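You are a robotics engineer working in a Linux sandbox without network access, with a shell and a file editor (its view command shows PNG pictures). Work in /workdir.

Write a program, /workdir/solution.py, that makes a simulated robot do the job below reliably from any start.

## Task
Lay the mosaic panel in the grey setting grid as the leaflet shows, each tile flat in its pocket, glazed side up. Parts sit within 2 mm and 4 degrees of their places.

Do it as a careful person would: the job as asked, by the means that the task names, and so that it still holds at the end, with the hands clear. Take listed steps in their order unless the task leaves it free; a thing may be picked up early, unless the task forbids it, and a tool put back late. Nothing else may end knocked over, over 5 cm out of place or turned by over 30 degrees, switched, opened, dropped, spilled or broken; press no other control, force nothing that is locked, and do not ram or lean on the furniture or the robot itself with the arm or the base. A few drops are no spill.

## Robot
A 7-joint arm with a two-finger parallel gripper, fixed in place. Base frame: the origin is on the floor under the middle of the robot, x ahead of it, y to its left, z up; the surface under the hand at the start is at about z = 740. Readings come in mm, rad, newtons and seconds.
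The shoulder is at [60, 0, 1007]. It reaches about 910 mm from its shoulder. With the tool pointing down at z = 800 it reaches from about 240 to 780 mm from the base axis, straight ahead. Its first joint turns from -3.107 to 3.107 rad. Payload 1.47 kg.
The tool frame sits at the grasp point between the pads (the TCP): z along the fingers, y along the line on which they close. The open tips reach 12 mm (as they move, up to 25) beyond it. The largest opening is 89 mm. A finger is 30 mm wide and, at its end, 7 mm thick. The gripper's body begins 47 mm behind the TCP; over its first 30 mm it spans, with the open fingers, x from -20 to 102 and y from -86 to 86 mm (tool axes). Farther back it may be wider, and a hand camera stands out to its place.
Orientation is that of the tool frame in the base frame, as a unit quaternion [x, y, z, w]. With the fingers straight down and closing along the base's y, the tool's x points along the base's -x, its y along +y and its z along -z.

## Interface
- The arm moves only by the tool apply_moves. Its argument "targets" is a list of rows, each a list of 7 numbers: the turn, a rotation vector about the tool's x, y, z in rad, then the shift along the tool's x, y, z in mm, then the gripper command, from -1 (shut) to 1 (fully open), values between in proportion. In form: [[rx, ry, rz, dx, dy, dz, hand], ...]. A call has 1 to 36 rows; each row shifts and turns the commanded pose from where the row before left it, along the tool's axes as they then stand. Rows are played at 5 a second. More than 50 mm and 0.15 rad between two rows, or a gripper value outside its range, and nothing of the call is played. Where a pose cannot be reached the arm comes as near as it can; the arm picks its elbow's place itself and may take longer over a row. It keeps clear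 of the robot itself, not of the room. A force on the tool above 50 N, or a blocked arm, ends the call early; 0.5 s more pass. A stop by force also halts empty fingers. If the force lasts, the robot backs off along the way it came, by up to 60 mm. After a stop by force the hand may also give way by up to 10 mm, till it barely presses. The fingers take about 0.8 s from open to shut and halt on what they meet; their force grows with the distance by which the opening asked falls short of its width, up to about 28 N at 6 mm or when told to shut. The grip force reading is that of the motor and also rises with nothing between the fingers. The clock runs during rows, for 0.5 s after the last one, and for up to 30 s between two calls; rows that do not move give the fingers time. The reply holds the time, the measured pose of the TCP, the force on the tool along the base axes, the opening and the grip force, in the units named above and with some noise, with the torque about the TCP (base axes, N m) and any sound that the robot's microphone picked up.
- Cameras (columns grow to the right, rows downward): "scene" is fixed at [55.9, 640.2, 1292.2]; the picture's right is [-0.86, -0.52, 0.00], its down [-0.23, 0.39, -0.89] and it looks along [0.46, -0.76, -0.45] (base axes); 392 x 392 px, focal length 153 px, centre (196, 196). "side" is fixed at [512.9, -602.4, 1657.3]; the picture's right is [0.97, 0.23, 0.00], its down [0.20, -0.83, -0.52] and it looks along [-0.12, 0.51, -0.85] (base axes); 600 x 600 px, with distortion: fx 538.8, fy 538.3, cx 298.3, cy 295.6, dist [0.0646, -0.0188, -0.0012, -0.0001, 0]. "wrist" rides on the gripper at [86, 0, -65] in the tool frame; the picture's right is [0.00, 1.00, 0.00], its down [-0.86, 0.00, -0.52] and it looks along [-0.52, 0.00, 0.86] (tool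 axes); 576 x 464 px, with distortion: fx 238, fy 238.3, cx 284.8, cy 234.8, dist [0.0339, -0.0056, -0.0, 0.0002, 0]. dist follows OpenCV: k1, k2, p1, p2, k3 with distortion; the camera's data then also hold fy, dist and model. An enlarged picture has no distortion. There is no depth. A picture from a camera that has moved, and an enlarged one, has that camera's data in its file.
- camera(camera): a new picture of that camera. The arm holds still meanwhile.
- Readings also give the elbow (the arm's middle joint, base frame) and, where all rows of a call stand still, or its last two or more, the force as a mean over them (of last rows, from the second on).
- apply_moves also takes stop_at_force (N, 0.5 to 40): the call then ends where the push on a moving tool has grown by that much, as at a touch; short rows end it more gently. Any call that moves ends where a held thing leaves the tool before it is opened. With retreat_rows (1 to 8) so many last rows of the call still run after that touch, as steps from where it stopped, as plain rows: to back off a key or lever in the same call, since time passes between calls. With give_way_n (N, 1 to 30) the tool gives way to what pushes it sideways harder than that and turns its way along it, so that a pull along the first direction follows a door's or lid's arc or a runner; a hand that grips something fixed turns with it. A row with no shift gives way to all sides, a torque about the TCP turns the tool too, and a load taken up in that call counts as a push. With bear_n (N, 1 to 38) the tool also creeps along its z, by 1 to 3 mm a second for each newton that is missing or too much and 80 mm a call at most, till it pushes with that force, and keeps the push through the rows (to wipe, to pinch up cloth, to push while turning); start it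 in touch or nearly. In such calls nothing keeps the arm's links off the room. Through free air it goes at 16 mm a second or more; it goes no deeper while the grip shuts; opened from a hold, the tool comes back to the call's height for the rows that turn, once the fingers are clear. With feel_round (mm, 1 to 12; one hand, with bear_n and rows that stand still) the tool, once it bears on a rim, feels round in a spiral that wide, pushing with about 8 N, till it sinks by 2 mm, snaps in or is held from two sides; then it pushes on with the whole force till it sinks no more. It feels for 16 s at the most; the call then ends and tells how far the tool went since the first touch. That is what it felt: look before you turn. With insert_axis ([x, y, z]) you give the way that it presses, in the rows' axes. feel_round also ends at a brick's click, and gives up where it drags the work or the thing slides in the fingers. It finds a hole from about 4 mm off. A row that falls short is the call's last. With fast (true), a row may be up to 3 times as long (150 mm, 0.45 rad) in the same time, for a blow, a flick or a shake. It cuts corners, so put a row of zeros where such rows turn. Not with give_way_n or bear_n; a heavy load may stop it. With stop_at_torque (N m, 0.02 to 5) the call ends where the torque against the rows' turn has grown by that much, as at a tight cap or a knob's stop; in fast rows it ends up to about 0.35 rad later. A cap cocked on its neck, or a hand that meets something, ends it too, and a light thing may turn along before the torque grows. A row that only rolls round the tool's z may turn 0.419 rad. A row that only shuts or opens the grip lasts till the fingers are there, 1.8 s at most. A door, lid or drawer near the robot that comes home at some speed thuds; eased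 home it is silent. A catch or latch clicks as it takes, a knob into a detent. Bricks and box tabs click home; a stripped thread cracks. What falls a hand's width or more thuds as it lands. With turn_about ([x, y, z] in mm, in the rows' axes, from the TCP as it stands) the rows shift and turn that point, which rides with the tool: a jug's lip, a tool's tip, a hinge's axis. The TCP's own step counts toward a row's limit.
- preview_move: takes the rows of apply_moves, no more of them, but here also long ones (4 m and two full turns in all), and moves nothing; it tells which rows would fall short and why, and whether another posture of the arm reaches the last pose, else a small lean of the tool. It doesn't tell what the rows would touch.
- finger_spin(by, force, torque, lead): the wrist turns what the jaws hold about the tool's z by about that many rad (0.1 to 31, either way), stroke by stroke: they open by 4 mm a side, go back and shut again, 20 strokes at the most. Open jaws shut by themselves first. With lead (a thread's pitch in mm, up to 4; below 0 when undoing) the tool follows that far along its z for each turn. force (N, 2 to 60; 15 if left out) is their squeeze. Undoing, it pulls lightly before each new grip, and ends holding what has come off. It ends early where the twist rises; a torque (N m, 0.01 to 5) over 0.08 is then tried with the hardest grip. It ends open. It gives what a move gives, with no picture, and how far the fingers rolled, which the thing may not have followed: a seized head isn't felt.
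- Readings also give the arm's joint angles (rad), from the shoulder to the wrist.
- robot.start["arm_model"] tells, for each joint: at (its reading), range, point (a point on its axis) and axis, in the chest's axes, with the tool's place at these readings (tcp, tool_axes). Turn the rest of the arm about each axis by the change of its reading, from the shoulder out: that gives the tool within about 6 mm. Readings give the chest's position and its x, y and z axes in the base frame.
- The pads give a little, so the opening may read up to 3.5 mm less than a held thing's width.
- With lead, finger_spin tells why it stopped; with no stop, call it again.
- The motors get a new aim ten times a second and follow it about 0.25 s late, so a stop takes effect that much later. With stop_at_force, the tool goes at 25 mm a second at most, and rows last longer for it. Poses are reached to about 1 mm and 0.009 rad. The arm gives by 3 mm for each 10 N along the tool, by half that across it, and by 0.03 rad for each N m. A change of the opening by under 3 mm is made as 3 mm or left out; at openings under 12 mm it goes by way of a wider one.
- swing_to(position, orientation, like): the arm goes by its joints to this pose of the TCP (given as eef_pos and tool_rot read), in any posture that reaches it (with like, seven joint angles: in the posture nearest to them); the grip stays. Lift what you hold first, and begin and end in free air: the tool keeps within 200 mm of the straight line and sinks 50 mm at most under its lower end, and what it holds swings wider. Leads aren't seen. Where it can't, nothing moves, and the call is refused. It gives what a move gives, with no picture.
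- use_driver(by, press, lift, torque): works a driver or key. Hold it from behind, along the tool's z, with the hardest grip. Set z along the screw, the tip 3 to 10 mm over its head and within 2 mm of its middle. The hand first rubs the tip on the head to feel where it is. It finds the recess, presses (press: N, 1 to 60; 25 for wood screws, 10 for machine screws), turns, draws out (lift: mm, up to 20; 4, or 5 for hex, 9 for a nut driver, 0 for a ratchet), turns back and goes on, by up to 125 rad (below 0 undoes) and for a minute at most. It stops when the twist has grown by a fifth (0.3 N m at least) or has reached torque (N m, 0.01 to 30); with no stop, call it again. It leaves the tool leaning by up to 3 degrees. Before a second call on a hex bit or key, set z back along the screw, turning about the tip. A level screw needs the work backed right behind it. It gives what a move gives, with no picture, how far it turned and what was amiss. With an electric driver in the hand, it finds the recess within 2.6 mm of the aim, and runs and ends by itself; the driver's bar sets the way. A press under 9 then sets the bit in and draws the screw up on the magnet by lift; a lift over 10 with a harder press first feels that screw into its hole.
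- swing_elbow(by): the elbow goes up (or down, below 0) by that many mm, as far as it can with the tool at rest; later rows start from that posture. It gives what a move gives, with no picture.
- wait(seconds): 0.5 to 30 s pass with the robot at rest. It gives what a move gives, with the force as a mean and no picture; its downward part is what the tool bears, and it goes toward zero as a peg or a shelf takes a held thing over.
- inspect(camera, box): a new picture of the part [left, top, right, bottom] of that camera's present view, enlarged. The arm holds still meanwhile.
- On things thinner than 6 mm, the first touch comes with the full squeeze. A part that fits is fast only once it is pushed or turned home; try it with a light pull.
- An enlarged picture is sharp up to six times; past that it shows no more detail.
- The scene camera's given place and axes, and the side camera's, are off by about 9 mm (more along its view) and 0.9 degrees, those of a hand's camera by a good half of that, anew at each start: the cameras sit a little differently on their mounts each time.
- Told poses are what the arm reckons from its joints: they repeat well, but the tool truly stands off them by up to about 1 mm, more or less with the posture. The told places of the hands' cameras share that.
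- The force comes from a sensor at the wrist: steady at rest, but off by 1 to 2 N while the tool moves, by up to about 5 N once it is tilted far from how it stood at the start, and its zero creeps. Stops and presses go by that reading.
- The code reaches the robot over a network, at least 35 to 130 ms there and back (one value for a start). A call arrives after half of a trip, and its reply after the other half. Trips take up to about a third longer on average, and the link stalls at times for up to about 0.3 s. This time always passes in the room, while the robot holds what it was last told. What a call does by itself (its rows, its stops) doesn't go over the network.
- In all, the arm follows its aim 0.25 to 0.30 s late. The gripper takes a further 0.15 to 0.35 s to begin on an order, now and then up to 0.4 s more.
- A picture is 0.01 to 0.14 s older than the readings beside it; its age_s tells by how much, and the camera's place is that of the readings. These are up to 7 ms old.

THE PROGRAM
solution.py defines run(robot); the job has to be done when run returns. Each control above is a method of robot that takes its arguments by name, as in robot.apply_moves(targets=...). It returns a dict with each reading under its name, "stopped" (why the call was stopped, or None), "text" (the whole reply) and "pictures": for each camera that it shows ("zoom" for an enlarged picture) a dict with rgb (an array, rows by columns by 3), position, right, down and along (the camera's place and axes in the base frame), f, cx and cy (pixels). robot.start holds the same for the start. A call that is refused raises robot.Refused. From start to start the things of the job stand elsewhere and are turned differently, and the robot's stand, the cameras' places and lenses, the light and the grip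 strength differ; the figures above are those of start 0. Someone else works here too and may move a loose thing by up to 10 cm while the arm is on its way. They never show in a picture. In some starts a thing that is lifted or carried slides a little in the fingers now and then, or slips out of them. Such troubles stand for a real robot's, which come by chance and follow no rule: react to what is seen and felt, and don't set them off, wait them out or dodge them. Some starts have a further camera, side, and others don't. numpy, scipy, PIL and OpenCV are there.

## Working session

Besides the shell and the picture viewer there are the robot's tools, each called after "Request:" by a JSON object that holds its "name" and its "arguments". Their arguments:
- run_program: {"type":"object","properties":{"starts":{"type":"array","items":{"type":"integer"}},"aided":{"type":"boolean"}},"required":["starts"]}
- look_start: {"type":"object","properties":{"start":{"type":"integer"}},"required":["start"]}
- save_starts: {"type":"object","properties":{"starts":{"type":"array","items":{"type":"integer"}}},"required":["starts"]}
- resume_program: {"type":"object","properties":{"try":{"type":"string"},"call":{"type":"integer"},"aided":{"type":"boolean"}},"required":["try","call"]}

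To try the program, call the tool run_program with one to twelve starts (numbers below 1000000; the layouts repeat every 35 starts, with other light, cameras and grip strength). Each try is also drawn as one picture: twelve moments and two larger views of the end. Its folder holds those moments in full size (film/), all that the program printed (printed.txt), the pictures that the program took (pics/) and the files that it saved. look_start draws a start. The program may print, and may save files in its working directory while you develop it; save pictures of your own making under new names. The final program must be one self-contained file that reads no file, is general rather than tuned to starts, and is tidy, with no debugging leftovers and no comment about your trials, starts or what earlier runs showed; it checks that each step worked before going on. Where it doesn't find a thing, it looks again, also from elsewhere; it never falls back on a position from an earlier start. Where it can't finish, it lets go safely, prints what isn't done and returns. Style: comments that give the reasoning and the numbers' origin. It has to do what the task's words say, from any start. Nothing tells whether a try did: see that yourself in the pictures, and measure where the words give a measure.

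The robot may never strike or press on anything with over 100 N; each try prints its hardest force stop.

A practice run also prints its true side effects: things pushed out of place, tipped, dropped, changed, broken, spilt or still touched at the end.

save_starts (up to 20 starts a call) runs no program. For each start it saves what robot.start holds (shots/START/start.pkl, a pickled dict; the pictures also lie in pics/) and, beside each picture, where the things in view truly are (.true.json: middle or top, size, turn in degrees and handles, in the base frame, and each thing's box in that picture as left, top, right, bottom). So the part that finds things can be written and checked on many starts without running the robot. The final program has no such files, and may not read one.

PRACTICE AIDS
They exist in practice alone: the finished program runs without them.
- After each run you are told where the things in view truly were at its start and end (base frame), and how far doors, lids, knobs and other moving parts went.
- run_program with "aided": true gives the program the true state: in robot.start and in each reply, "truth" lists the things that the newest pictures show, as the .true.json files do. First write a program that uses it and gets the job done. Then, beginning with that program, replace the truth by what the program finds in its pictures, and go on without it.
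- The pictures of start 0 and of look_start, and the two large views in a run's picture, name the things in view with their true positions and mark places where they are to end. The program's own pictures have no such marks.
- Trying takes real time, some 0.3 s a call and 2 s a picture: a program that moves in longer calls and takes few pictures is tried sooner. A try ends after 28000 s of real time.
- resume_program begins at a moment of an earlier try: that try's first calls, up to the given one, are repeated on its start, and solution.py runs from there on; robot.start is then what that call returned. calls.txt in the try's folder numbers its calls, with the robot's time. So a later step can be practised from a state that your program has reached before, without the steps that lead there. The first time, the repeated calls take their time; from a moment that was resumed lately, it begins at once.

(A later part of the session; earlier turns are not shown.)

```bash
cd /workdir; cat dev/p2_see.py
```

```text
# ------------------------------------------------------------------ pictures

class View:
    """A wrist picture, its camera corrected by the mount's error (shift, turn)."""

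    def __init__(self, picture, mount, fingers=()):
        # Logarithms make shading additive: red/green, blue/green and brightness.
        log = np.log(np.asarray(picture["rgb"], np.float32) + 8)
        self.colour = np.stack([log[..., 0] - log[..., 1], log[..., 2] - log[..., 1], log[..., 1]], -1)
        self.K = np.array([[picture["f"], 0, picture["cx"]],
                           [0, picture.get("fy", picture["f"]), picture["cy"]], [0, 0, 1.0]])
        self.dist = np.array(picture.get("dist", np.zeros(5)), float)
        axes = np.array([picture["right"], picture["down"], picture["along"]], float).T
        self.told = np.array(picture["position"], float), Rotation.from_matrix(axes).as_matrix()
        self.fingers = list(fingers)
        self.set_mount(mount)

    def set_mount(self, mount):
        p, R = self.told
        self.p, self.R = p + R @ mount[:3], R @ rot(mount[3:])

    def project(self, points):
        q = (points - self.p) @ self.R
        x, y = (q[..., i] / np.maximum(q[..., 2], 1e-3) for i in (0, 1))
        r2 = np.minimum(x * x + y * y, 4.0)     # the lens model folds back far outside the picture
        k1, k2, p1, p2, k3 = self.dist
        gain = 1 + r2 * (k1 + r2 * (k2 + r2 * k3))
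        u = x * gain + 2 * p1 * x * y + p2 * (r2 + 2 * x * x)
        v = y * gain + p1 * (r2 + 2 * y * y) + 2 * p2 * x * y
        return np.stack([self.K[0, 0] * u + self.K[0, 2], self.K[1, 1] * v + self.K[1, 2]], -1)

    def on_plane(self, pixels, z):
        flat = cv2.undistortPoints(np.array(pixels, float).reshape(-1, 1, 2), self.K, self.dist)
        rays = np.c_[flat.reshape(-1, 2), np.ones(len(flat))] @ self.R.T
        return self.p + rays * ((z - self.p[2]) / np.minimum(rays[:, 2], -1e-3))[:, None]

    def sees(self, points, blocks=()):
        uv = self.project(points)
        height, width = self.colour.shape[:2]
        seen = (uv > 2).all(-1) & (uv[..., 0] < width - 3) & (uv[..., 1] < height - 3)
        for block in (*self.fingers, *blocks):
            seen &= ~block.hides(self.p, points)
        return seen

    def sample(self, pixels, image=None):
        image = self.colour if image is None else image
        # remap wants a picture-shaped list, each side under 32768.
        flat = np.clip(pixels, -1e4, 1e4).reshape(-1, 2)
        padded = np.zeros((-(-len(flat) // 512) * 512, 2), np.float32)
        padded[:len(flat)] = flat
        out = cv2.remap(image, padded.reshape(-1, 512, 2), None, cv2.INTER_LINEAR,
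                        borderMode=cv2.BORDER_REPLICATE)
        return out.reshape(len(padded), -1)[:len(flat)].reshape(*pixels.shape[:-1], *image.shape[2:])

    def cover(self, mask, corners):
        """Clears the outline of a convex body from a mask."""
        between = np.linspace(0, 1, 5)[:, None, None, None]     # the lens bends straight edges
        points = (corners[:, None] * between + corners[None] * (1 - between)).reshape(-1, 3)
        points = points[(points - self.p) @ self.R[:, 2] > 10]
        if len(points) > 2:
            cv2.fillConvexPoly(mask, cv2.convexHull(self.project(points).round().astype(np.int32)), 0)


def plan_points(middle, yaw, xs, ys):
    x, y = np.meshgrid(xs, ys)
    return np.stack([x, y, np.zeros_like(x)], -1) @ rot_z(yaw).T + middle


def peak(values, i):
    """Where between samples the top at index i lies, by a parabola."""
    bend = values[i - 1] - 2 * values[i] + values[i + 1]
    return i + (0.5 * (values[i - 1] - values[i + 1]) / bend if bend < 0 else 0.0)


# ------------------------------------------------------------------ finding the grid

def find_plate(view):
    """The plate to within some mm, and its colour, which serves as the neutral grey."""
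    step = 2.5
    axis = np.arange(-700, 700, step)
    points = plan_points(at_height(view.p, TOP_Z), 0.0, axis, axis)
    seen = view.sees(points)
    colour = cv2.GaussianBlur(view.sample(view.project(points)), (0, 0), 1.0)
    red, blue, light = np.moveaxis(colour, -1, 0)
    wood = seen & (red > 0.08) & (red < 0.36) & (blue > -0.62) & (blue < -0.2) & (light > 4.3)
    if wood.sum() < 1000:
        return None
    # Against the wood the plate is 0.19 less red, 0.33 bluer and about as bright.
    off = np.abs(colour - np.median(colour[wood], 0) - (-0.19, 0.35, 0.05))
    for brightness_range in (0.25, 0.4):
        mask = (seen & (off < (0.12, 0.14, brightness_range)).all(-1)).astype(np.uint8)
        mask = cv2.morphologyEx(mask, cv2.MORPH_CLOSE, np.ones((3, 3), np.uint8))
        # Opening by 55 mm takes off tiles that touch it.
        mask = cv2.morphologyEx(mask, cv2.MORPH_OPEN, cv2.getStructuringElement(cv2.MORPH_ELLIPSE, (23, 23)))
        for contour in cv2.findContours(mask, cv2.RETR_EXTERNAL, cv2.CHAIN_APPROX_SIMPLE)[0]:
            (x, y), (long, short), degrees = cv2.minAreaRect(contour)
            if long < short:
                long, short, degrees = short, long, degrees + 90
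            misfit = np.abs(np.array([long, short]) * step - 2 * np.array(PLATE_HALF[:2])).max()
            if misfit < 25 and cv2.contourArea(contour) > 0.85 * long * short:
                middle = points[0, 0] + (x * step, y * step, 0)
                right = azimuth(middle) - math.pi / 2
                grid = grid_at(*middle, right + wrap(math.radians(degrees) - right, math.pi))
                return grid, np.median(colour[seen & (grid.distance(points) < -15)], 0)
    return None


def locate_ribs(view, grid):
    """The grid shifted to where its whole pattern fits the view: a single rib looks like the next."""
    reach, pitch = 30, int(PITCH)       # cameras and plate are out by up to 20 together
    pattern = np.zeros((ROWS * pitch + 1, COLUMNS * pitch + 1), np.float32)
    for column, row, columns, rows in (pocket.cells for pocket in POCKETS):
        cv2.rectangle(pattern, (column * pitch, row * pitch), ((column + columns) * pitch, (row + rows) * pitch), 1)
    ys, xs = (np.arange(size + 2 * reach) - size // 2 - reach for size in pattern.shape)
    light, scale = view.colour[..., 2], view.K[0, 0] / (view.p[2] - grid.p[2])
    ridge = np.clip(cv2.GaussianBlur(light, (0, 0), 0.3 * scale) - cv2.GaussianBlur(light, (0, 0), scale), 0, 0.08)
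    ridge = cv2.GaussianBlur(ridge, (0, 0), 0.7 * scale)
    fits = []
    for lift in range(-reach, reach + 1, 2):
        points = plan_points(grid.p + UP * (RIB_HEIGHT + lift), grid.yaw, xs * 1.0, -ys)
        plan = (view.sample(view.project(points), ridge) - 2 * ridge.mean()) * view.sees(points)
        _, score, _, (x, y) = cv2.minMaxLoc(cv2.matchTemplate(plan, pattern, cv2.TM_CCORR))
        fits.append((score, (x - reach, reach - y, lift)))
    return grid_at(*grid.world(max(fits)[1]), grid.yaw)


def rib_marks(view, grid, span, blocks=()):
    """Rows (piece, u, v, weight): the bright line along each rib's top, sought within span."""
    step, pad = 0.1, 30
    offsets = np.arange(-span - pad * step, span + (pad + 0.5) * step, step)
    middles, normals = grid.world(RIB_MIDDLES), RIB_NORMALS @ grid.R.T
    lines = middles[:, None] + np.cross(normals, UP)[:, None] * np.linspace(-9, 9, 13)[:, None]
    seen = view.sees(lines + 0.8 * normals[:, None], blocks) & view.sees(lines - 0.8 * normals[:, None], blocks)
    marks = []
    for i in np.flatnonzero(seen.sum(1) >= 6):
        points = lines[i, seen[i]][:, None] + offsets[:, None] * normals[i]
        profile = np.median(view.sample(view.project(points))[..., 2], 0)
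        scale = np.linalg.norm(view.project(middles[i] + normals[i]) - view.project(middles[i]))
        blur = max(0.6 / scale, 0.12) / step
        fine = gaussian_filter1d(profile, blur)
        ridge = fine - gaussian_filter1d(profile, 3 * blur) + 0.3 * (fine - np.median(profile))
        k = pad + int(np.argmax(ridge[pad:-pad]))
        if ridge[k] > 0.04 and pad < k < len(offsets) - pad - 1:
            pixel = view.project(middles[i] + normals[i] * (offsets[0] + peak(ridge, k) * step))
            marks.append((i, *pixel, 1 / math.hypot(0.08, 0.35 / scale)))   # 0.08 mm and 0.35 px
    return np.array(marks).reshape(-1, 4)


def rib_errors(view, marks, grid):
    """How far each mark lies off its rib, in units of its expected error."""
    if not len(marks):
        return np.zeros(0)
    i = marks[:, 0].astype(int)
    found = grid.local(view.on_plane(marks[:, 1:3], grid.p[2] + RIB_HEIGHT))
    return ((found - RIB_MIDDLES[i]) * RIB_NORMALS[i]).sum(1) * marks[:, 3]


def soften(errors):
    """Errors whose squares add up to Cauchy's loss, so that stray marks count for little."""
    return np.sign(errors) * np.sqrt(np.log1p(errors ** 2))


def calibrate(views, grid):
    """The camera's mount error and the grid's place that together explain all the views.

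    The grid's height stays as given.  Each view may shift by itself as well, since
    the told poses are off by up to 1 mm, differently in each posture.
    """
    def unpack(x):
        for view, shift in zip(views, x[9:].reshape(-1, 3)):
            view.set_mount(x[:6])
            view.p = view.p + shift
        return grid_at(x[6], x[7], grid.p[2], x[8])

    def residuals(x, marks, slack):
        found = unpack(x)
        errors = np.concatenate([rib_errors(v, m, found) for v, m in zip(views, marks)])
        return np.r_[soften(errors / slack), x[:3] / 8, x[3:6] / 0.015, x[9:] / 0.15]

    x = np.r_[np.zeros(6), grid.p[:2], grid.yaw, np.zeros(3 * len(views))]
    scale = np.r_[1, 1, 1, 0.005, 0.005, 0.005, 1, 1, 0.005, np.ones(3 * len(views))]
    marks = [rib_marks(view, locate_ribs(view, grid), 4) for view in views]
    for slack, span in ((50, 4), (4, 2.5), (2, 1.5), (1, 1.5)):
        x = least_squares(residuals, x, x_scale=scale, args=(marks, slack), max_nfev=40).x
        found = unpack(x)
        marks = [rib_marks(view, found, span) for view in views]
    errors = [np.abs(rib_errors(v, m, found)) for v, m in zip(views, marks)]
    if min(len(e) for e in errors) < 8 or max(np.median(e) for e in errors) > 1.5:
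        return None
    return x[:6], found


def refit_grid(view, grid, blocks):
    """The grid as this very view has it, which takes out the posture's error."""
    marks = rib_marks(view, grid, 1.6, blocks)

    def moved(x):
        # Turned about the camera's foot, so that the prior on the shift holds where we look.
        pivot = at_height(view.p, grid.p[2])
        return grid_at(*(pivot + rot_z(x[3]) @ (grid.p - pivot) + x[:3]), grid.yaw + x[3])

    spread = np.array([0.5, 0.5, 0.3, 0.002])
    x = np.zeros(4)
    for slack in (4, 1.5):
        x = least_squares(lambda x: np.r_[soften(rib_errors(view, marks, moved(x)) / slack), x / spread],
                          x, x_scale=spread).x
    return moved(x)


def find_board(views, grid, neutral):
    """The leaflet, by the white margin along its lower edge beyond the grid."""
    step = 3.0
    xs, ys = np.arange(-520, 520, step), np.arange(90, 480, step)
    across, band, cap = int(BOARD_WIDTH / step), 4, 8
    best = (0.5, None)
    for turn in np.radians(np.arange(-30, 30.1, 1.5)):
        points = plan_points(at_height(grid.p, TABLE_Z + 3), grid.yaw + turn, xs, ys)
        votes, count = 0.0, 1e-3
        for view in views:
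            red, blue, light = np.moveaxis(view.sample(view.project(points)) - neutral, -1, 0)
            seen = view.sees(points)
            votes = votes + (seen & (red < 0.11) & (blue > -0.17) & (light > -0.15))
            count = count + seen
        paper = (votes / count).astype(np.float32)
        edge, ends = cv2.blur(paper, (across, band)), cv2.blur(paper, (cap, band))
        reach = (across + cap) // 2
        score = edge - np.roll(edge, band, 0) - 0.2 * (np.roll(ends, reach, 1) + np.roll(ends, -reach, 1))
        row, column = np.unravel_index(np.argmax(score[band:-band]), score[band:-band].shape)
        if score[row + band, column] > best[0]:
            best = (score[row + band, column], Board(points[row + band // 2, column], grid.yaw + turn))
    return best[1]


# ------------------------------------------------------------------ finding tiles

Edges = namedtuple("Edges", "offsets strength worth jacobian scale weight blur line")


def edge_pieces(view, tile, sunk):
    """The tile's edges as the view shows them, in 10 mm pieces of 5 points in the tile's frame.

    Each comes with its outward direction, its weight, its blur and the plain width
    behind it (both in pixels), and the number of its line.  A sunk tile stands
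    in a pocket, whose ribs hide its lower edges.
    """
    eye, unit = tile.local(view.p), np.eye(3)
    pixels_per_mm = view.K[0, 0] / np.linalg.norm(eye)
    for number, (axis, sign) in enumerate(itertools.product((0, 1), (-1, 1))):
        along, side = unit[1 - axis], sign * unit[axis]
        upper, lower = ((side + face) * (tile.half - EDGE_RADIUS) for face in (UP, -UP))
        ray = (eye - upper) * (1 - along)
        ray /= np.linalg.norm(ray)
        outward = np.cross(along, ray) * np.sign(np.cross(along, UP) @ side)
        crease = upper + (side + UP) * EDGE_RADIUS / math.sqrt(2)
        flank = (ray @ side) * tile.height * pixels_per_mm      # width of the side face
        top = 9 * pixels_per_mm * ray[2]
        # The gleam on a crease wanders by 0.7 mm with the light, and a side face
        # under 4 pixels wide shows as a single edge somewhere within it.
        if flank <= 0:
            lines = [(upper + outward * EDGE_RADIUS, 1.0, 0.0, top)]
        elif sunk:
            lines = [(crease, 1.0, 0.7 * pixels_per_mm, top)]
        elif flank < 4:
            lines = [((upper + lower) / 2 + outward * EDGE_RADIUS, 1.0, flank / 2, top)]
        else:
            lines = [(crease, 0.6, 0.7 * pixels_per_mm, top),
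                     (lower + outward * EDGE_RADIUS, 1.0, 0.0, 0.6 * flank)]
        length = tile.half[1 - axis] - 2.5
        count = max(2, round(length / 5))
        for (n, (point, *rest)), k in itertools.product(enumerate(lines), range(count)):
            stations = ((k + np.linspace(0.1, 0.9, 5)) / count * 2 - 1) * length
            yield point + stations[:, None] * along, outward, *rest, 2 * number + n


def tile_edges(view, tile, span, blocks, sunk):
    """What the picture holds across each visible piece of the tile's edges, within span (mm)."""
    pieces = [np.array(column) for column in zip(*edge_pieces(view, tile, sunk))]
    keep = view.sees(tile.world(pieces[0]), blocks).all(1)
    if not keep.any():
        return None
    local, outward, weight, blur, plain, line = (column[keep] for column in pieces)
    pixels, middle, unit = view.project(tile.world(local)), local[:, 2], np.eye(3)
    tangent = pixels[:, -1] - pixels[:, 0]
    normal = tangent[:, ::-1] * (1, -1) / np.linalg.norm(tangent, axis=1)[:, None]

    def drift(motion):
        return ((view.project(tile.world(middle + 1e-3 * motion)) - pixels[:, 2]) * normal).sum(1) / 1e-3

    normal *= np.sign(drift(outward))[:, None]
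    jacobian = np.stack([drift(e) for e in unit] + [drift(np.cross(e, middle)) for e in unit], -1)
    scale = np.linalg.norm(jacobian[:, :3], axis=1)
    steps = int(2 * (span * scale.max() + 6))
    offsets = np.arange(-steps - int(2 * plain.max()), steps + 1) * 0.5
    profile = view.sample(pixels[:, :, None] + offsets[:, None] * normal[:, None, None]).mean(1)
    # Hue counts for more than brightness, which shadows and ribs change too.  Taking off
    # the coarse slope leaves sharp steps only, not shadows and glare; the factor gives their height.
    fine, coarse = (np.linalg.norm(gaussian_filter1d(profile * (1.5, 1.5, 1.0), sigma, axis=1, order=1), axis=-1)
                    for sigma in (2.0, 8.0))
    strength = 6.7 * np.maximum(fine - coarse, 0)
    # A tile's faces are plain, so its edge is the first one from within: an edge with another
    # behind it (past the 1.3 mm of the gleaming bevel) is a rib's or a neighbour's.
    worth = strength / (strength + 0.2)
    for row, near, far in zip(worth, (2 * (1.3 * scale + 2 + blur)).astype(int), (2 * plain).astype(int)):
        if far > near:
            behind = maximum_filter1d(row, far - near, origin=(far - near - 1) // 2)
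            row[near:] -= 0.8 * np.maximum(behind[:-near] - 0.15, 0)
    return Edges(offsets, strength, worth, jacobian, scale, weight, blur, line)


def fit_tile(views, guess, search, spread, blocks=(), sunk=False):
    """Fits the tile's edges to the pictures; gives the tile and the share of its outline found.

    The six freedoms are shifts along and turns about the tile's own axes.  Those
    in search ({freedom: (range, step)}) are first tried all through; spread holds the
    standard deviation to be expected of each.
    """
    spread = np.array(spread, float)

    def shifted(x):
        return guess.placed(guess.world(x[:3]), guess.R @ rot(x[3:]))

    def edges(x, span):
        found = (tile_edges(view, shifted(x), span, blocks, sunk) for view in views)
        return [e for e in found if e is not None]

    ranges = [search.get(k, (0, 1)) for k in range(6)]
    tries = np.array(list(itertools.product(*(np.arange(-r, r + s / 2, s) for r, s in ranges))))
    score = -0.01 * ((tries / spread) ** 2).sum(1)
    coarse = edges(np.zeros(6), sum(r * (1 if k < 3 else guess.half.max()) for k, (r, _) in enumerate(ranges)))
    for e in coarse:
        # Every line counts alike, or a strip's long sides would outvote its ends.
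        weight = e.weight / np.bincount(e.line)[e.line]
        worth = maximum_filter1d(e.worth, 3, axis=1)
        index = np.clip(np.rint((tries @ e.jacobian.T - e.offsets[0]) * 2), 0, len(e.offsets) - 1).astype(int)
        score += worth[np.arange(len(worth)), index] @ weight / weight.sum() / len(coarse)
    x = tries[np.argmax(score)]

    share = 0.0
    for window in (1.2, 0.9, 0.7):
        rows = []
        for e in edges(x, window):
            for strength, worth, jacobian, scale, weight, blur, line in zip(*e[1:]):
                reach = max(window * scale, 1.6) + blur
                tops = np.flatnonzero((strength[1:-1] > strength[:-2]) & (strength[1:-1] >= strength[2:])) + 1
                tops = tops[(np.abs(e.offsets[tops]) <= reach) & (worth[tops] > 0.15)]
                offset, trust = 0.0, 0.0
                if len(tops):
                    k = tops[np.argmax(worth[tops] * np.exp(-0.5 * (e.offsets[tops] / reach) ** 2))]
                    offset, trust = e.offsets[0] + 0.5 * peak(strength, k), min(1.0, worth[k] / 0.4)
                sigma = math.hypot(0.3 * scale, 0.35, blur)     # 0.3 mm of rounded edge, 0.35 px
                rows.append((*(jacobian / sigma), offset / sigma, trust, weight, line))
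        if len(rows) < 4:
            return shifted(x), 0.0
        rows = np.array(rows)
        A, b, trust, weight, line = rows[:, :6], *rows[:, 6:].T
        change = np.zeros(6)
        for _ in range(6):
            w = trust * weight ** 2 / (1 + ((b - A @ change) / 1.5) ** 2)
            change = np.linalg.solve(A.T @ (A * w[:, None]) + np.diag(spread ** -2),
                                     A.T @ (w * b) - x / spread ** 2)
        x = x + change
        # A side counts by the better of its two lines: shadow may swallow the other.
        good = trust * (np.abs(b - A @ change) < 2.5)
        share = float(np.mean([max(good[line == n].mean() for n in set(line) if n // 2 == side)
                               for side in set(line // 2)]))
    return shifted(x), share


def colour_masks(colour):
    """Which colours (counted from the plate's grey) could be each glaze.

    The limits lie between the wood (0.18, -0.32, 0) and the glazes: white (0.04, -0.05, 0.37),
    grey (0.03, 0, -0.48), green (-0.39, -0.24, -0.05), blue (-0.33, 0.32, -0.36), yellow
    (0.28, -0.92, 0.06), and the clay (0.35, -0.23, -0.08).
    """
    red, blue, light = np.moveaxis(colour, -1, 0)
    plain = (np.abs(red) < 0.13) & (blue > -0.19) & (blue < 0.12)
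    return {"yellow": (blue < -0.55) & (red > 0.05),
            "green": (red < -0.13) & (blue < -0.03),
            "blue": (red < -0.1) & (blue > 0.11),
            "white": plain & (light > 0.12),
            "grey": plain & (light < -0.2) & (light > -1.1),
            CLAY: (red > 0.26) & (red + blue > 0.0)}


def is_wood(colour):
    red, blue, light = np.moveaxis(colour, -1, 0)
    return (red > 0.08) & (blue > -0.5) & (blue < -0.19) & (light < 0.35) & (red + blue < 0.0)


def colours_at(view, points, neutral):
    return view.sample(view.project(points))[view.sees(points)] - neutral


def top_spots(tile):
    """45 points spread over the tile's top."""
    xs, ys = np.linspace(-1, 1, 9) * (tile.half[0] - 4), np.linspace(-1, 1, 5) * (tile.half[1] - 4)
    return tile.world(plan_points(UP * THICK / 2, 0.0, xs, ys).reshape(-1, 3))


def read_glaze(view, tile, neutral):
    """The name and brightness of the top's colour where it glares least."""
    colours = colours_at(view, top_spots(tile), neutral)
    if len(colours) < 15:
        return None, math.inf
    colour = np.median(colours[np.argsort(colours[:, 2])[:len(colours) // 2]], 0)
    # Shadow that darkens the wood around darkens the tile too, and would turn white to grey.
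    around = colours_at(view, Box(at_height(tile.p, TABLE_Z), tile.R, tile.half + 18).outline(), neutral)
    if is_wood(around).sum() > 12:
        colour[2] -= min(np.median(around[is_wood(around), 2]), 0.0)
    names = [name for name, fits in colour_masks(colour).items() if fits and tile.size in SIZES[name]]
    return (names[0], float(colour[2])) if names else (None, math.inf)


def looks_bare(view, tile, neutral):
    """Whether the view shows the table's wood where the tile was."""
    colours = colours_at(view, top_spots(tile), neutral)
    return len(colours) > 30 and is_wood(colours).mean() > 0.7


def blob_tiles(view, mask):
    """The tiles that each patch of a mask could be."""
    mask = cv2.morphologyEx(mask.astype(np.uint8), cv2.MORPH_OPEN, np.ones((4, 4), np.uint8))
    for contour in cv2.findContours(mask, cv2.RETR_EXTERNAL, cv2.CHAIN_APPROX_NONE)[0]:
        outline = view.on_plane(contour, TOP_Z)[:, :2].astype(np.float32)
        middle, (long, short), degrees = cv2.minAreaRect(outline)
        if long < short:
            long, short, degrees = short, long, degrees + 90
        # A side face adds up to 12 to a patch, so 23 and 49 wide may both fit.
        for size in sorted(SIZES[CLAY]):
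            if (-14 < long - size[0] < 24 and -9 < short - size[1] < 22
                    and cv2.contourArea(outline) > 0.55 * long * short):
                yield Tile(None, size, at_height(middle, TABLE_Z + THICK / 2), rot_z(math.radians(degrees)))


def find_tiles(view, grid, board, neutral, known):
    """The tiles lying flat on the table, sought at patches of colour and where they are known."""
    colour = cv2.GaussianBlur(view.colour, (0, 0), 0.8) - neutral
    table = (colour[..., 2] > -1.1).astype(np.uint8)
    view.cover(table, Box(grid.p - UP * THICK / 2, grid.R, grid.half + (1, 1, 0)).corners())
    view.cover(table, Box(grid.p + UP * THICK / 2, grid.R, grid.half - (13, 13, 0)).corners())
    view.cover(table, board.corners())
    # A glaring tile has no one colour, but still isn't wood.
    not_wood = (colour[..., 0] < 0.08) | (colour[..., 1] < -0.5) | (colour[..., 2] > 0.35)
    guesses = [tile.placed(at_height(tile.p, TABLE_Z + THICK / 2), rot_z(tile.yaw)) for tile in known]
    for mask in (*colour_masks(colour).values(), not_wood):
        guesses += blob_tiles(view, mask & (table > 0))
    # Beyond 56 degrees from straight down a top is too foreshortened to trust.
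    fits = [fit_tile([view], guess, {0: (8, 1), 1: (8, 1), 5: (0.21, 0.03)}, (6, 6, 0.3, 0.002, 0.002, 0.15))
            for guess in guesses
            if gap(guess.p, view.p) < 1.5 * (view.p[2] - TOP_Z) and view.sees(guess.p)]
    # Larger tiles go first, as glare can make part of one look like a smaller one.
    found = []
    for tile, share in sorted(fits, key=lambda fit: -fit[1] * sum(fit[0].size)):
        if (share > 0.82 and view.sees(tile.outline() + UP * THICK / 2).mean() > 0.85
                and all(tile.clearance(other) > -4 for other in (grid, *found))):
            tile.colour, tile.shade = read_glaze(view, tile, neutral)
            found.append(tile)
    return found


def stray_guesses(view, shape, known, board, neutral):
    """Up to six places within 130 mm of a tile's where a top like its own shows, each with a score."""
    # Its colour counts for it, unless a known thing explains that; any other counts against.
    fitting = colour_masks(cv2.GaussianBlur(view.colour, (0, 0), 0.8) - neutral)[shape.colour]
    unexplained = np.ones(fitting.shape, np.uint8)
    view.cover(unexplained, board.corners())
    for tile in known:
        if tile.colour == shape.colour:
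            view.cover(unexplained, Box(tile.p, tile.R, tile.half + 1).corners())
    evidence = np.where(fitting, unexplained, -0.5).astype(np.float32)
    step, axis, spots = 1.5, np.arange(-130, 130, 1.5), []
    for yaw in np.arange(0, math.pi, math.pi / 36):
        points = plan_points(at_height(shape.p, TOP_Z + shape.height), yaw, axis, axis)
        plan = view.sample(view.project(points), evidence) * view.sees(points)
        score = cv2.blur(plan, [int(side / step) for side in shape.size], borderType=cv2.BORDER_CONSTANT)
        tops = (score == maximum_filter(score, 15)) & (score > 0.2)
        spots += [(value, point - UP * shape.height / 2, yaw) for value, point in zip(score[tops], points[tops])]
    guesses = []
    for value, point, yaw in sorted(spots, key=lambda spot: -spot[0]):
        if len(guesses) < 6 and all(gap(point, guess.p) > 10 for _, guess in guesses):
            guesses.append((value, shape.placed(point, rot_z(yaw))))
    return guesses


def find_stray(views, kind, place, known, board, neutral):
    """A tile of this kind that lies or stands anyhow near a place, and is none of the known ones."""
    colour, (length, width) = kind
    attitudes = {(colour, (length, width), THICK), (CLAY, (length, width), THICK),
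                 (colour, (length, THICK), width), (colour, (width, THICK), length)}
    best = (0.0, None)
    for view, (top, size, height) in itertools.product(views[:1], sorted(attitudes)):
        shape = Tile(top, size, place, np.eye(3), height)
        for value, guess in stray_guesses(view, shape, known, board, neutral):
            # It may rest on the table or on laid tiles; flat, it may slope and be partly hidden.
            tilt, least = (0.15, 0.55) if height == THICK else (0.02, 0.85)
            tile, share = fit_tile(views, guess, {0: (8, 1), 1: (8, 1), 2: (12, 2), 5: (0.12, 0.03)},
                                   (4, 4, 8, tilt, tilt, 0.1))
            # Shadows pass for grey, but have no sharp outline; an edge would fit within any top.
            score = value * share * size[0] * size[1]
            if share > least and score > best[0]:
                best = (score, tile)
    return best[1]
```

```bash
cd /workdir; sed -n 1,330p dev/p4_job.py
```

```text
# ------------------------------------------------------------------ the job

# A way to take a tile: the pose, the tile's extent along the tool's x and between
# the fingers, and how far these stand open beforehand.
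Grasp = namedtuple("Grasp", "pose along across opening")
# A way to turn a tile over: the grasp, the pose that stands it on end, and where the push begins.
Turn = namedtuple("Turn", "grasp stand push")

# Parts of the wrist picture that hold the ribs in view, a held tile, and the whole panel.
RIB_BOX, HELD_BOX, PANEL_BOX = (170, 90, 400, 275), (130, 135, 440, 395), (130, 10, 440, 330)

HIGH_Z = 1060.0     # the whole hand passes over the leaflet's top at 1008
# Where the table is surveyed from, as (right, ahead of the grid, turn, lean).  The first
# three look away from the robot, where the glaze glares least; the rest see past the
# leaflet's ends and from other sides.
LOOKOUTS = ((-260, -110, 0.0, 0.7), (0, -60, 0.0, 0.55), (260, -110, 0.0, 0.7),
            (380, 90, 0.0, 0.6), (330, -60, -1.4, 0.4), (0, -60, -1.4, 0.4),
            (0, -60, 1.4, 0.4), (-330, -60, 1.4, 0.4), (-380, 90, 0.0, 0.6))


class Job:
    def __init__(self, robot):
        self.arm = Arm(robot)
        self.grid = self.board = self.neutral = None
        self.loose = []         # tiles on the table
        self.laid = {}          # pocket: the tile seated in it
        self.table = []         # points known to lie on the table
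        self.missed = Counter()     # kinds of tile that a whole survey didn't turn up

    # -------------------------------------------------------------- getting about

    def room(self, poses, opening):
        """The hand's least distance from the leaflet, or -1 where the arm is too short."""
        if not all(pose.within_arm_length() for pose in poses):
            return -1.0
        if self.board is None:
            return math.inf
        return min(self.board.hand_clearance(pose, opening) for pose in poses)

    def travel(self, goal, opening=None, stride=40.0):
        """Through free air to a pose, if need be by way of the space in front of the leaflet."""
        self.arm.raise_elbow()
        arm, start = self.arm, self.arm.pose
        opening = arm.opening if opening is None else opening
        if opening < arm.opening and self.room([goal], arm.opening) < 20:
            arm.open_to(opening)
        ways = [[goal]]
        if self.board is not None:
            leave, enter = self.board.in_front(start), self.board.in_front(goal)
            ways += [[leave, goal], [enter, goal], [leave, enter, goal],
                     [leave, leave.drawn_in(), enter.drawn_in(), enter, goal]]
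        widest = max(opening, arm.opening)
        wanted = min(15.0, self.room([start, goal], widest) - 2)
        for way in ways:
            if self.room(start.through(way, 15.0), widest) >= max(wanted, 0) and arm.can_go(*way):
                arm.opening = opening
                return arm.go(*way, stride=stride)
        return False

    def approach(self, goal, opening):
        """Travels with an empty hand; where the arm's posture is in the way, again from a fresh one."""
        if self.travel(goal, opening):
            return True
        if self.room([goal], opening) <= 0:
            return False
        arm = self.arm
        here, there = (Pose(at_height(SHOULDER + 430 * heading(azimuth(pose.p)), HIGH_Z + 70), pose.yaw)
                       for pose in (arm.pose, goal))
        high = self.travel(here) or self.rise(here.p[2])
        # A swing may sink by 50 and stray by 200, so it is made above the leaflet or far from it.
        far = arm.p[2] > 950 and self.room(arm.pose.through([there], 30.0), FULL_OPENING) > 200
        return (high or far) and arm.swing(there) and self.travel(goal, opening)

    def rise(self, z=LOOK_Z):
        return self.arm.go(self.arm.pose.at(max(z, self.arm.p[2])))

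    def over_grid(self, right, ahead, z, turn=0.0, lean=0.0):
        """A pose above the grid; with no turn the camera is on the far side."""
        return Pose(at_height(self.grid.world((right, ahead, 0)), z), self.grid.yaw + math.pi / 2 + turn, lean)

    def look_down_on(self, point, turn):
        """Brings the camera 230 above a point, or as near as may be, with the fingers out of its way."""
        yaw = azimuth(point) + turn
        pose = Pose(at_height(point - 63 * heading(yaw), 900.0), yaw).drawn_in()
        if self.room([pose], FULL_OPENING) < 30:
            pose = self.board.in_front(pose)
        beyond = (point - pose.p) @ heading(yaw) - 63
        return self.approach(pose._replace(lean=min(0.3 + math.atan2(beyond, 230), 0.9)), FULL_OPENING)

    # -------------------------------------------------------------- learning the table

    def find_grid(self):
        arm = self.arm
        self.rise(HIGH_Z + 70)
        # The work is somewhere ahead, and on the side where the hand starts.
        bearing = azimuth(arm.p) / 2
        for swing in (0.0, 0.5, -0.5, 1.0, -1.0, 1.6, -1.6):
            if arm.swing(Pose(at_height(SHOULDER + 480 * heading(bearing + swing), HIGH_Z + 70),
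                              bearing + swing, 0.35)):
                found = find_plate(arm.look())
                if found:
                    self.grid, self.neutral = found
                    return
        raise Trouble("the setting grid wasn't found")

    def find_leaflet(self):
        views = []
        for right in (0, -200, 200):
            if self.travel(self.over_grid(right, 0, HIGH_Z, lean=0.4)):
                views.append(self.arm.look())
                self.board = find_board(views, self.grid, self.neutral)
                if self.board:
                    return views
        raise Trouble("the leaflet wasn't found, so the hand can't be kept clear of it")

    def calibrate_camera(self):
        """Turning the hand parts the mount's shift from the grid's place; height shows its tilt."""
        for shift in (0, 26, -26):
            views = []
            for turn, height, ahead in ((0, 100, -20), (1.57, 100, -20), (1.57, 50, -40),
                                        (-1.57, 50, 30), (-1.57, 100, -20)):
                if self.travel(self.over_grid(shift, ahead, TOP_Z + height, turn), FULL_OPENING):
                    views.append(self.arm.look(RIB_BOX))
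            found = calibrate(views, self.grid) if len(views) > 3 else None
            if found:
                self.arm.mount, self.grid = found
                return
        raise Trouble("the grid's ribs weren't made out")

    def feel_height_error(self):
        """By how much the told height is too great just now, felt on a top whose height is known.

        That is the nearest laid tile, or before there is one the floor of a middle pocket.
        """
        middle = min(POCKETS, key=lambda pocket: np.linalg.norm(pocket.middle)).tile(self.grid)
        known = min(self.laid.values(), key=lambda tile: gap(tile.p, self.arm.p),
                    default=middle.placed(middle.p - UP * THICK))
        pose = self.fingers_on_top(known)
        for attempt in range(3):
            error = self.arm.touch(pose) if self.approach(pose.at(CARRY_Z), 0.0) else None
            self.rise(CARRY_Z)
            if error is not None and abs(error) < 4:
                return error
        return None

    def calibrate_height(self):
        error = self.feel_height_error()
        if error is None:
            raise Trouble("the pockets' floor wasn't felt where it should be")
        self.arm.correct_height(error, camera_too=False)    # the mount's calibration has that in it

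    def observe(self):
        """Takes a picture and brings the list of loose tiles up to date with it."""
        view = self.arm.look()
        for new in find_tiles(view, self.grid, self.board, self.neutral, self.loose):
            covered = [tile for tile in self.loose if tile.clearance(new) < -4]
            same = [tile for tile in covered if tile.size == new.size and gap(tile.p, new.p) < 12]
            if same:
                same[0].p, same[0].R = new.p, new.R
                if new.shade < same[0].shade or CLAY in (new.colour, same[0].colour):
                    same[0].colour, same[0].shade = new.colour, new.shade
                new = same[0]
            self.loose = [tile for tile in self.loose if tile not in covered] + [new]
            new.seen_in = view
            if new.colour not in (None, CLAY):      # furniture may be as red as clay
                self.table += list(new.corners()[:, :2])
        self.loose = [tile for tile in self.loose
                      if tile.seen_in is view or not looks_bare(view, tile, self.neutral)]
        return view

    def confirm(self, tile, from_here=True):
        """Whether the tile is still there, seen from here or from higher up; forgets it if not."""
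        if from_here and self.observe() is tile.seen_in:
            return True
        for turn in (0.0, 1.0, -1.0):       # the glare differs from side to side
            if tile in self.loose and self.look_down_on(tile.p, turn) and self.observe() is tile.seen_in:
                return True
        self.loose = self.others(tile)
        return False

    def others(self, tile):
        return [other for other in self.loose if other is not tile]

    def lacking(self):
        """Kinds of tile of which fewer are known than there are pockets left for."""
        wanted = Counter(pocket.kind for pocket in POCKETS if pocket not in self.laid)
        return wanted - Counter(tile.kind for tile in self.loose)

    def survey(self, least=1):
        for number, (right, ahead, turn, lean) in enumerate(LOOKOUTS):
            if number >= least and not self.lacking():
                return
            if self.approach(self.over_grid(right, ahead, HIGH_Z, turn, lean), FULL_OPENING):
                self.observe()
        self.missed = self.lacking()

    def on_table(self, points):
        """The table is convex, so it holds all that lies between the things seen on it."""
        hull = cv2.convexHull(np.array(self.table, np.float32))
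        return all(cv2.pointPolygonTest(hull, (float(p[0]), float(p[1])), True) > 3 for p in points)

    # -------------------------------------------------------------- taking a tile

    def plan_grasp(self, tile, others, bite=GRIP_DEPTH, spare=0.0):
        """The best grasp whose tips get so far down the tile's sides, with so much room to spare."""
        near = [(box, box.top) for box in (*others, *self.laid.values()) if box.distance(tile.p) < 70]
        near.append((self.grid, TOP_Z + RIB_HEIGHT))
        options = []
        for quarter in range(4):
            along, across = tile.size[::-1] if quarter % 2 else tile.size
            yaw = tile.yaw + quarter * math.pi / 2
            # Off the middle, the pads must still span the tile's centre of weight.
            for shift, margin in itertools.product((0, 6, -6, 11, -11), (6.0, 4.0, 2.5)):
                pose = Pose(tile.p + shift * heading(yaw), yaw)
                if (across + 2 * margin < FULL_OPENING and abs(pose.roll) < MAX_ROLL
                        and NEAREST_REACH + 3 * spare < gap(pose.p, SHOULDER) < UPRIGHT_REACH - 3 * spare):
                    cost = 6 - margin + abs(shift) / 4 + abs(pose.roll) + 2 * (across > along)
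                    options.append((cost, Grasp(pose, along, across, across + 2 * margin)))
        for _, grasp in sorted(options, key=lambda option: option[0]):
            # What the fingers sweep, and 2 mm more for the errors of the picture and the arm.
            pose, sweep = grasp.pose, (grasp.opening - grasp.across) / 2 + FINGER_THICK
            aside = heading(pose.yaw + math.pi / 2)
            jaws = [Box(pose.p + side * aside * (grasp.across + sweep) / 2, rot_z(pose.yaw),
                        (FINGER_HALF_WIDTH, sweep / 2, 0)) for side in (-1, 1)]
            floor = max((top for box, top in near if min(jaw.clearance(box) for jaw in jaws) < 2 + spare),
                        default=TABLE_Z)
            lower_side = tile.top - abs(tile.R[:, 2] @ aside) * grasp.across / 2
            if lower_side - floor - 1 >= bite:
                pose = pose.at(max(tile.top - GRIP_DEPTH, floor + 1) + tip_length(grasp.across))
                if self.room([pose, pose.at(LOOK_Z)], grasp.opening) > 10 + 2 * spare:
                    return grasp._replace(pose=pose)
        return None

    def free_places(self, tile):
        """Places to which the tile can be slid in a straight line and then taken, the best first."""
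        others, places = self.others(tile), []
        from_plate = min(3.0, self.grid.clearance(tile) - 0.5)
        from_board = min(10.0, self.board.distance(tile.outline()).min() - 0.5)
        for bearing in np.arange(24) * math.pi / 12:
            cost = 0.0
            for distance in range(8, 320, 8):
                moved = tile.placed(tile.p + distance * heading(bearing))
                if (self.grid.clearance(moved) < from_plate or not self.on_table([moved.p])
                        or self.board.distance(moved.outline()).min() < from_board):
                    break
                # Other tiles would only be pushed along, but might jam against the plate.
                cost += 8 + 100 * sum(other.clearance(moved) < 2 for other in others if gap(other.p, moved.p) < 110)
                if self.plan_grasp(moved, others, spare=tile.spare + 5):
                    places.append((cost, moved.p))
                    break
        return [place for _, place in sorted(places, key=lambda entry: entry[0])]

    def plan_slide(self, tile):
        """First and last pose of the shut fingers that slide the tile to where it can be taken."""
        # Leaning gains reach, and even 0.25 lifts all but one edge of the fingers over the ribs.
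        # Leaning from the side and pressing off the middle keep the hand from the leaflet's ends.
        starts = []
        offsets = [{0, half - 11, 11 - half} if half > 20 else {0} for half in tile.half[:2]]
        for x, y, lean, roll in itertools.product(*offsets, (-0.25, 0.25, 0.45, 0.65, 0.85), np.arange(-1.4, 1.5, 0.2)):
            start = Pose.touching(tile.world((x, y, THICK / 2)), azimuth(tile.p) + roll, lean)
            room = self.room([start, start.at(LOOK_Z)], 0.0)
            if room > 5:
                starts.append((max(30 - room, 0) + 5 * abs(lean - 0.25) + 2 * abs(roll) + math.hypot(x, y) / 5,
                               min(room, 20) - 3, start))
        starts.sort(key=lambda entry: entry[0])
        for place, (_, room, start) in itertools.product(self.free_places(tile), starts[:60]):
            end = start._replace(p=start.p + place - tile.p)
            way = start.through([start, end, end.at(LOOK_Z)], 20.0)
            wrists = [pose.p - WRIST_BACK * pose.axes[:, 2] for pose in (start, end)]
            if min(gap(wrist, SHOULDER) for wrist in wrists) > NEAREST_REACH and self.room(way, 0.0) > room:
                return start, end
        return None

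    def slide(self, tile):
        """Slides a tile clear: the rubber pads drag on it harder than the table does."""
        arm = self.arm
        plan = self.plan_slide(tile) if self.confirm(tile, from_here=False) else None
        if plan is None or not self.approach(plan[0].at(LOOK_Z), 0.0):
            return False
        start, end = plan
        touched = arm.touch(start) is not None
        if touched:
            arm.drag(end)
            tile.p = tile.p + at_height(arm.p - start.p, 0)
        self.rise()
        return touched

    def holds(self, width):
        return width - 3.5 < self.arm.width < width + 1.5       # the pads give by up to 3.5

    def grip(self, tile, grasp, height):
        """From above a grasp: down, shut and up to this height; gives the tile as held, in the tool's frame."""
        arm = self.arm
        arm.opening = grasp.opening
        if arm.go(grasp.pose.at(grasp.pose.p[2] + GRIP_DEPTH + 10), stride=15.0):
            arm.go(grasp.pose, stride=5.0, stop_at_force=BUMP_FORCE)
        # Stopped a little short, the tips stand on whatever is beside the tile.
        if np.linalg.norm(arm.p - grasp.pose.p) < 4:
            arm.open_to(0.0)
            middle = (tile.p - arm.p) @ arm.pose.axes * (1, 0, 1)       # the pads centre it
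            if self.holds(grasp.across) and arm.go(arm.pose.at(height), stride=15.0) and self.holds(grasp.across):
                self.loose = self.others(tile)
                return Tile(tile.colour, (grasp.along, grasp.across), middle, HAND_DOWN, tile.height)
            arm.open_to(grasp.opening)
        self.rise()
        return None

    def pick(self, tile, grasp):
        """Looks at the tile from close by and lifts it, if it is still what it seemed; gives it as held."""
        arm, kind = self.arm, tile.kind
        if not (self.approach(grasp.pose.at(LOOK_Z), grasp.opening) and self.confirm(tile) and tile.kind == kind):
            return None
        grasp = self.plan_grasp(tile, self.others(tile), spare=tile.spare)
        if grasp is None:
            return None
        if gap(grasp.pose.p, arm.p) > 15 or abs(wrap(grasp.pose.yaw - arm.pose.yaw)) > 0.3:
            if not self.approach(grasp.pose.at(LOOK_Z), grasp.opening):
                return None
        return self.grip(tile, grasp, CARRY_Z)

    # -------------------------------------------------------------- laying a tile

    def release_pose(self, held, target):
        """The pose that has the held tile level over its pocket, as low as the fingertips allow."""
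        poses = []
        for quarter in range(4):
            if held.size == (target.size[::-1] if quarter % 2 else target.size):
                level = Pose.of(target.p, rot_z(target.yaw + quarter * math.pi / 2) @ held.R.T)
```

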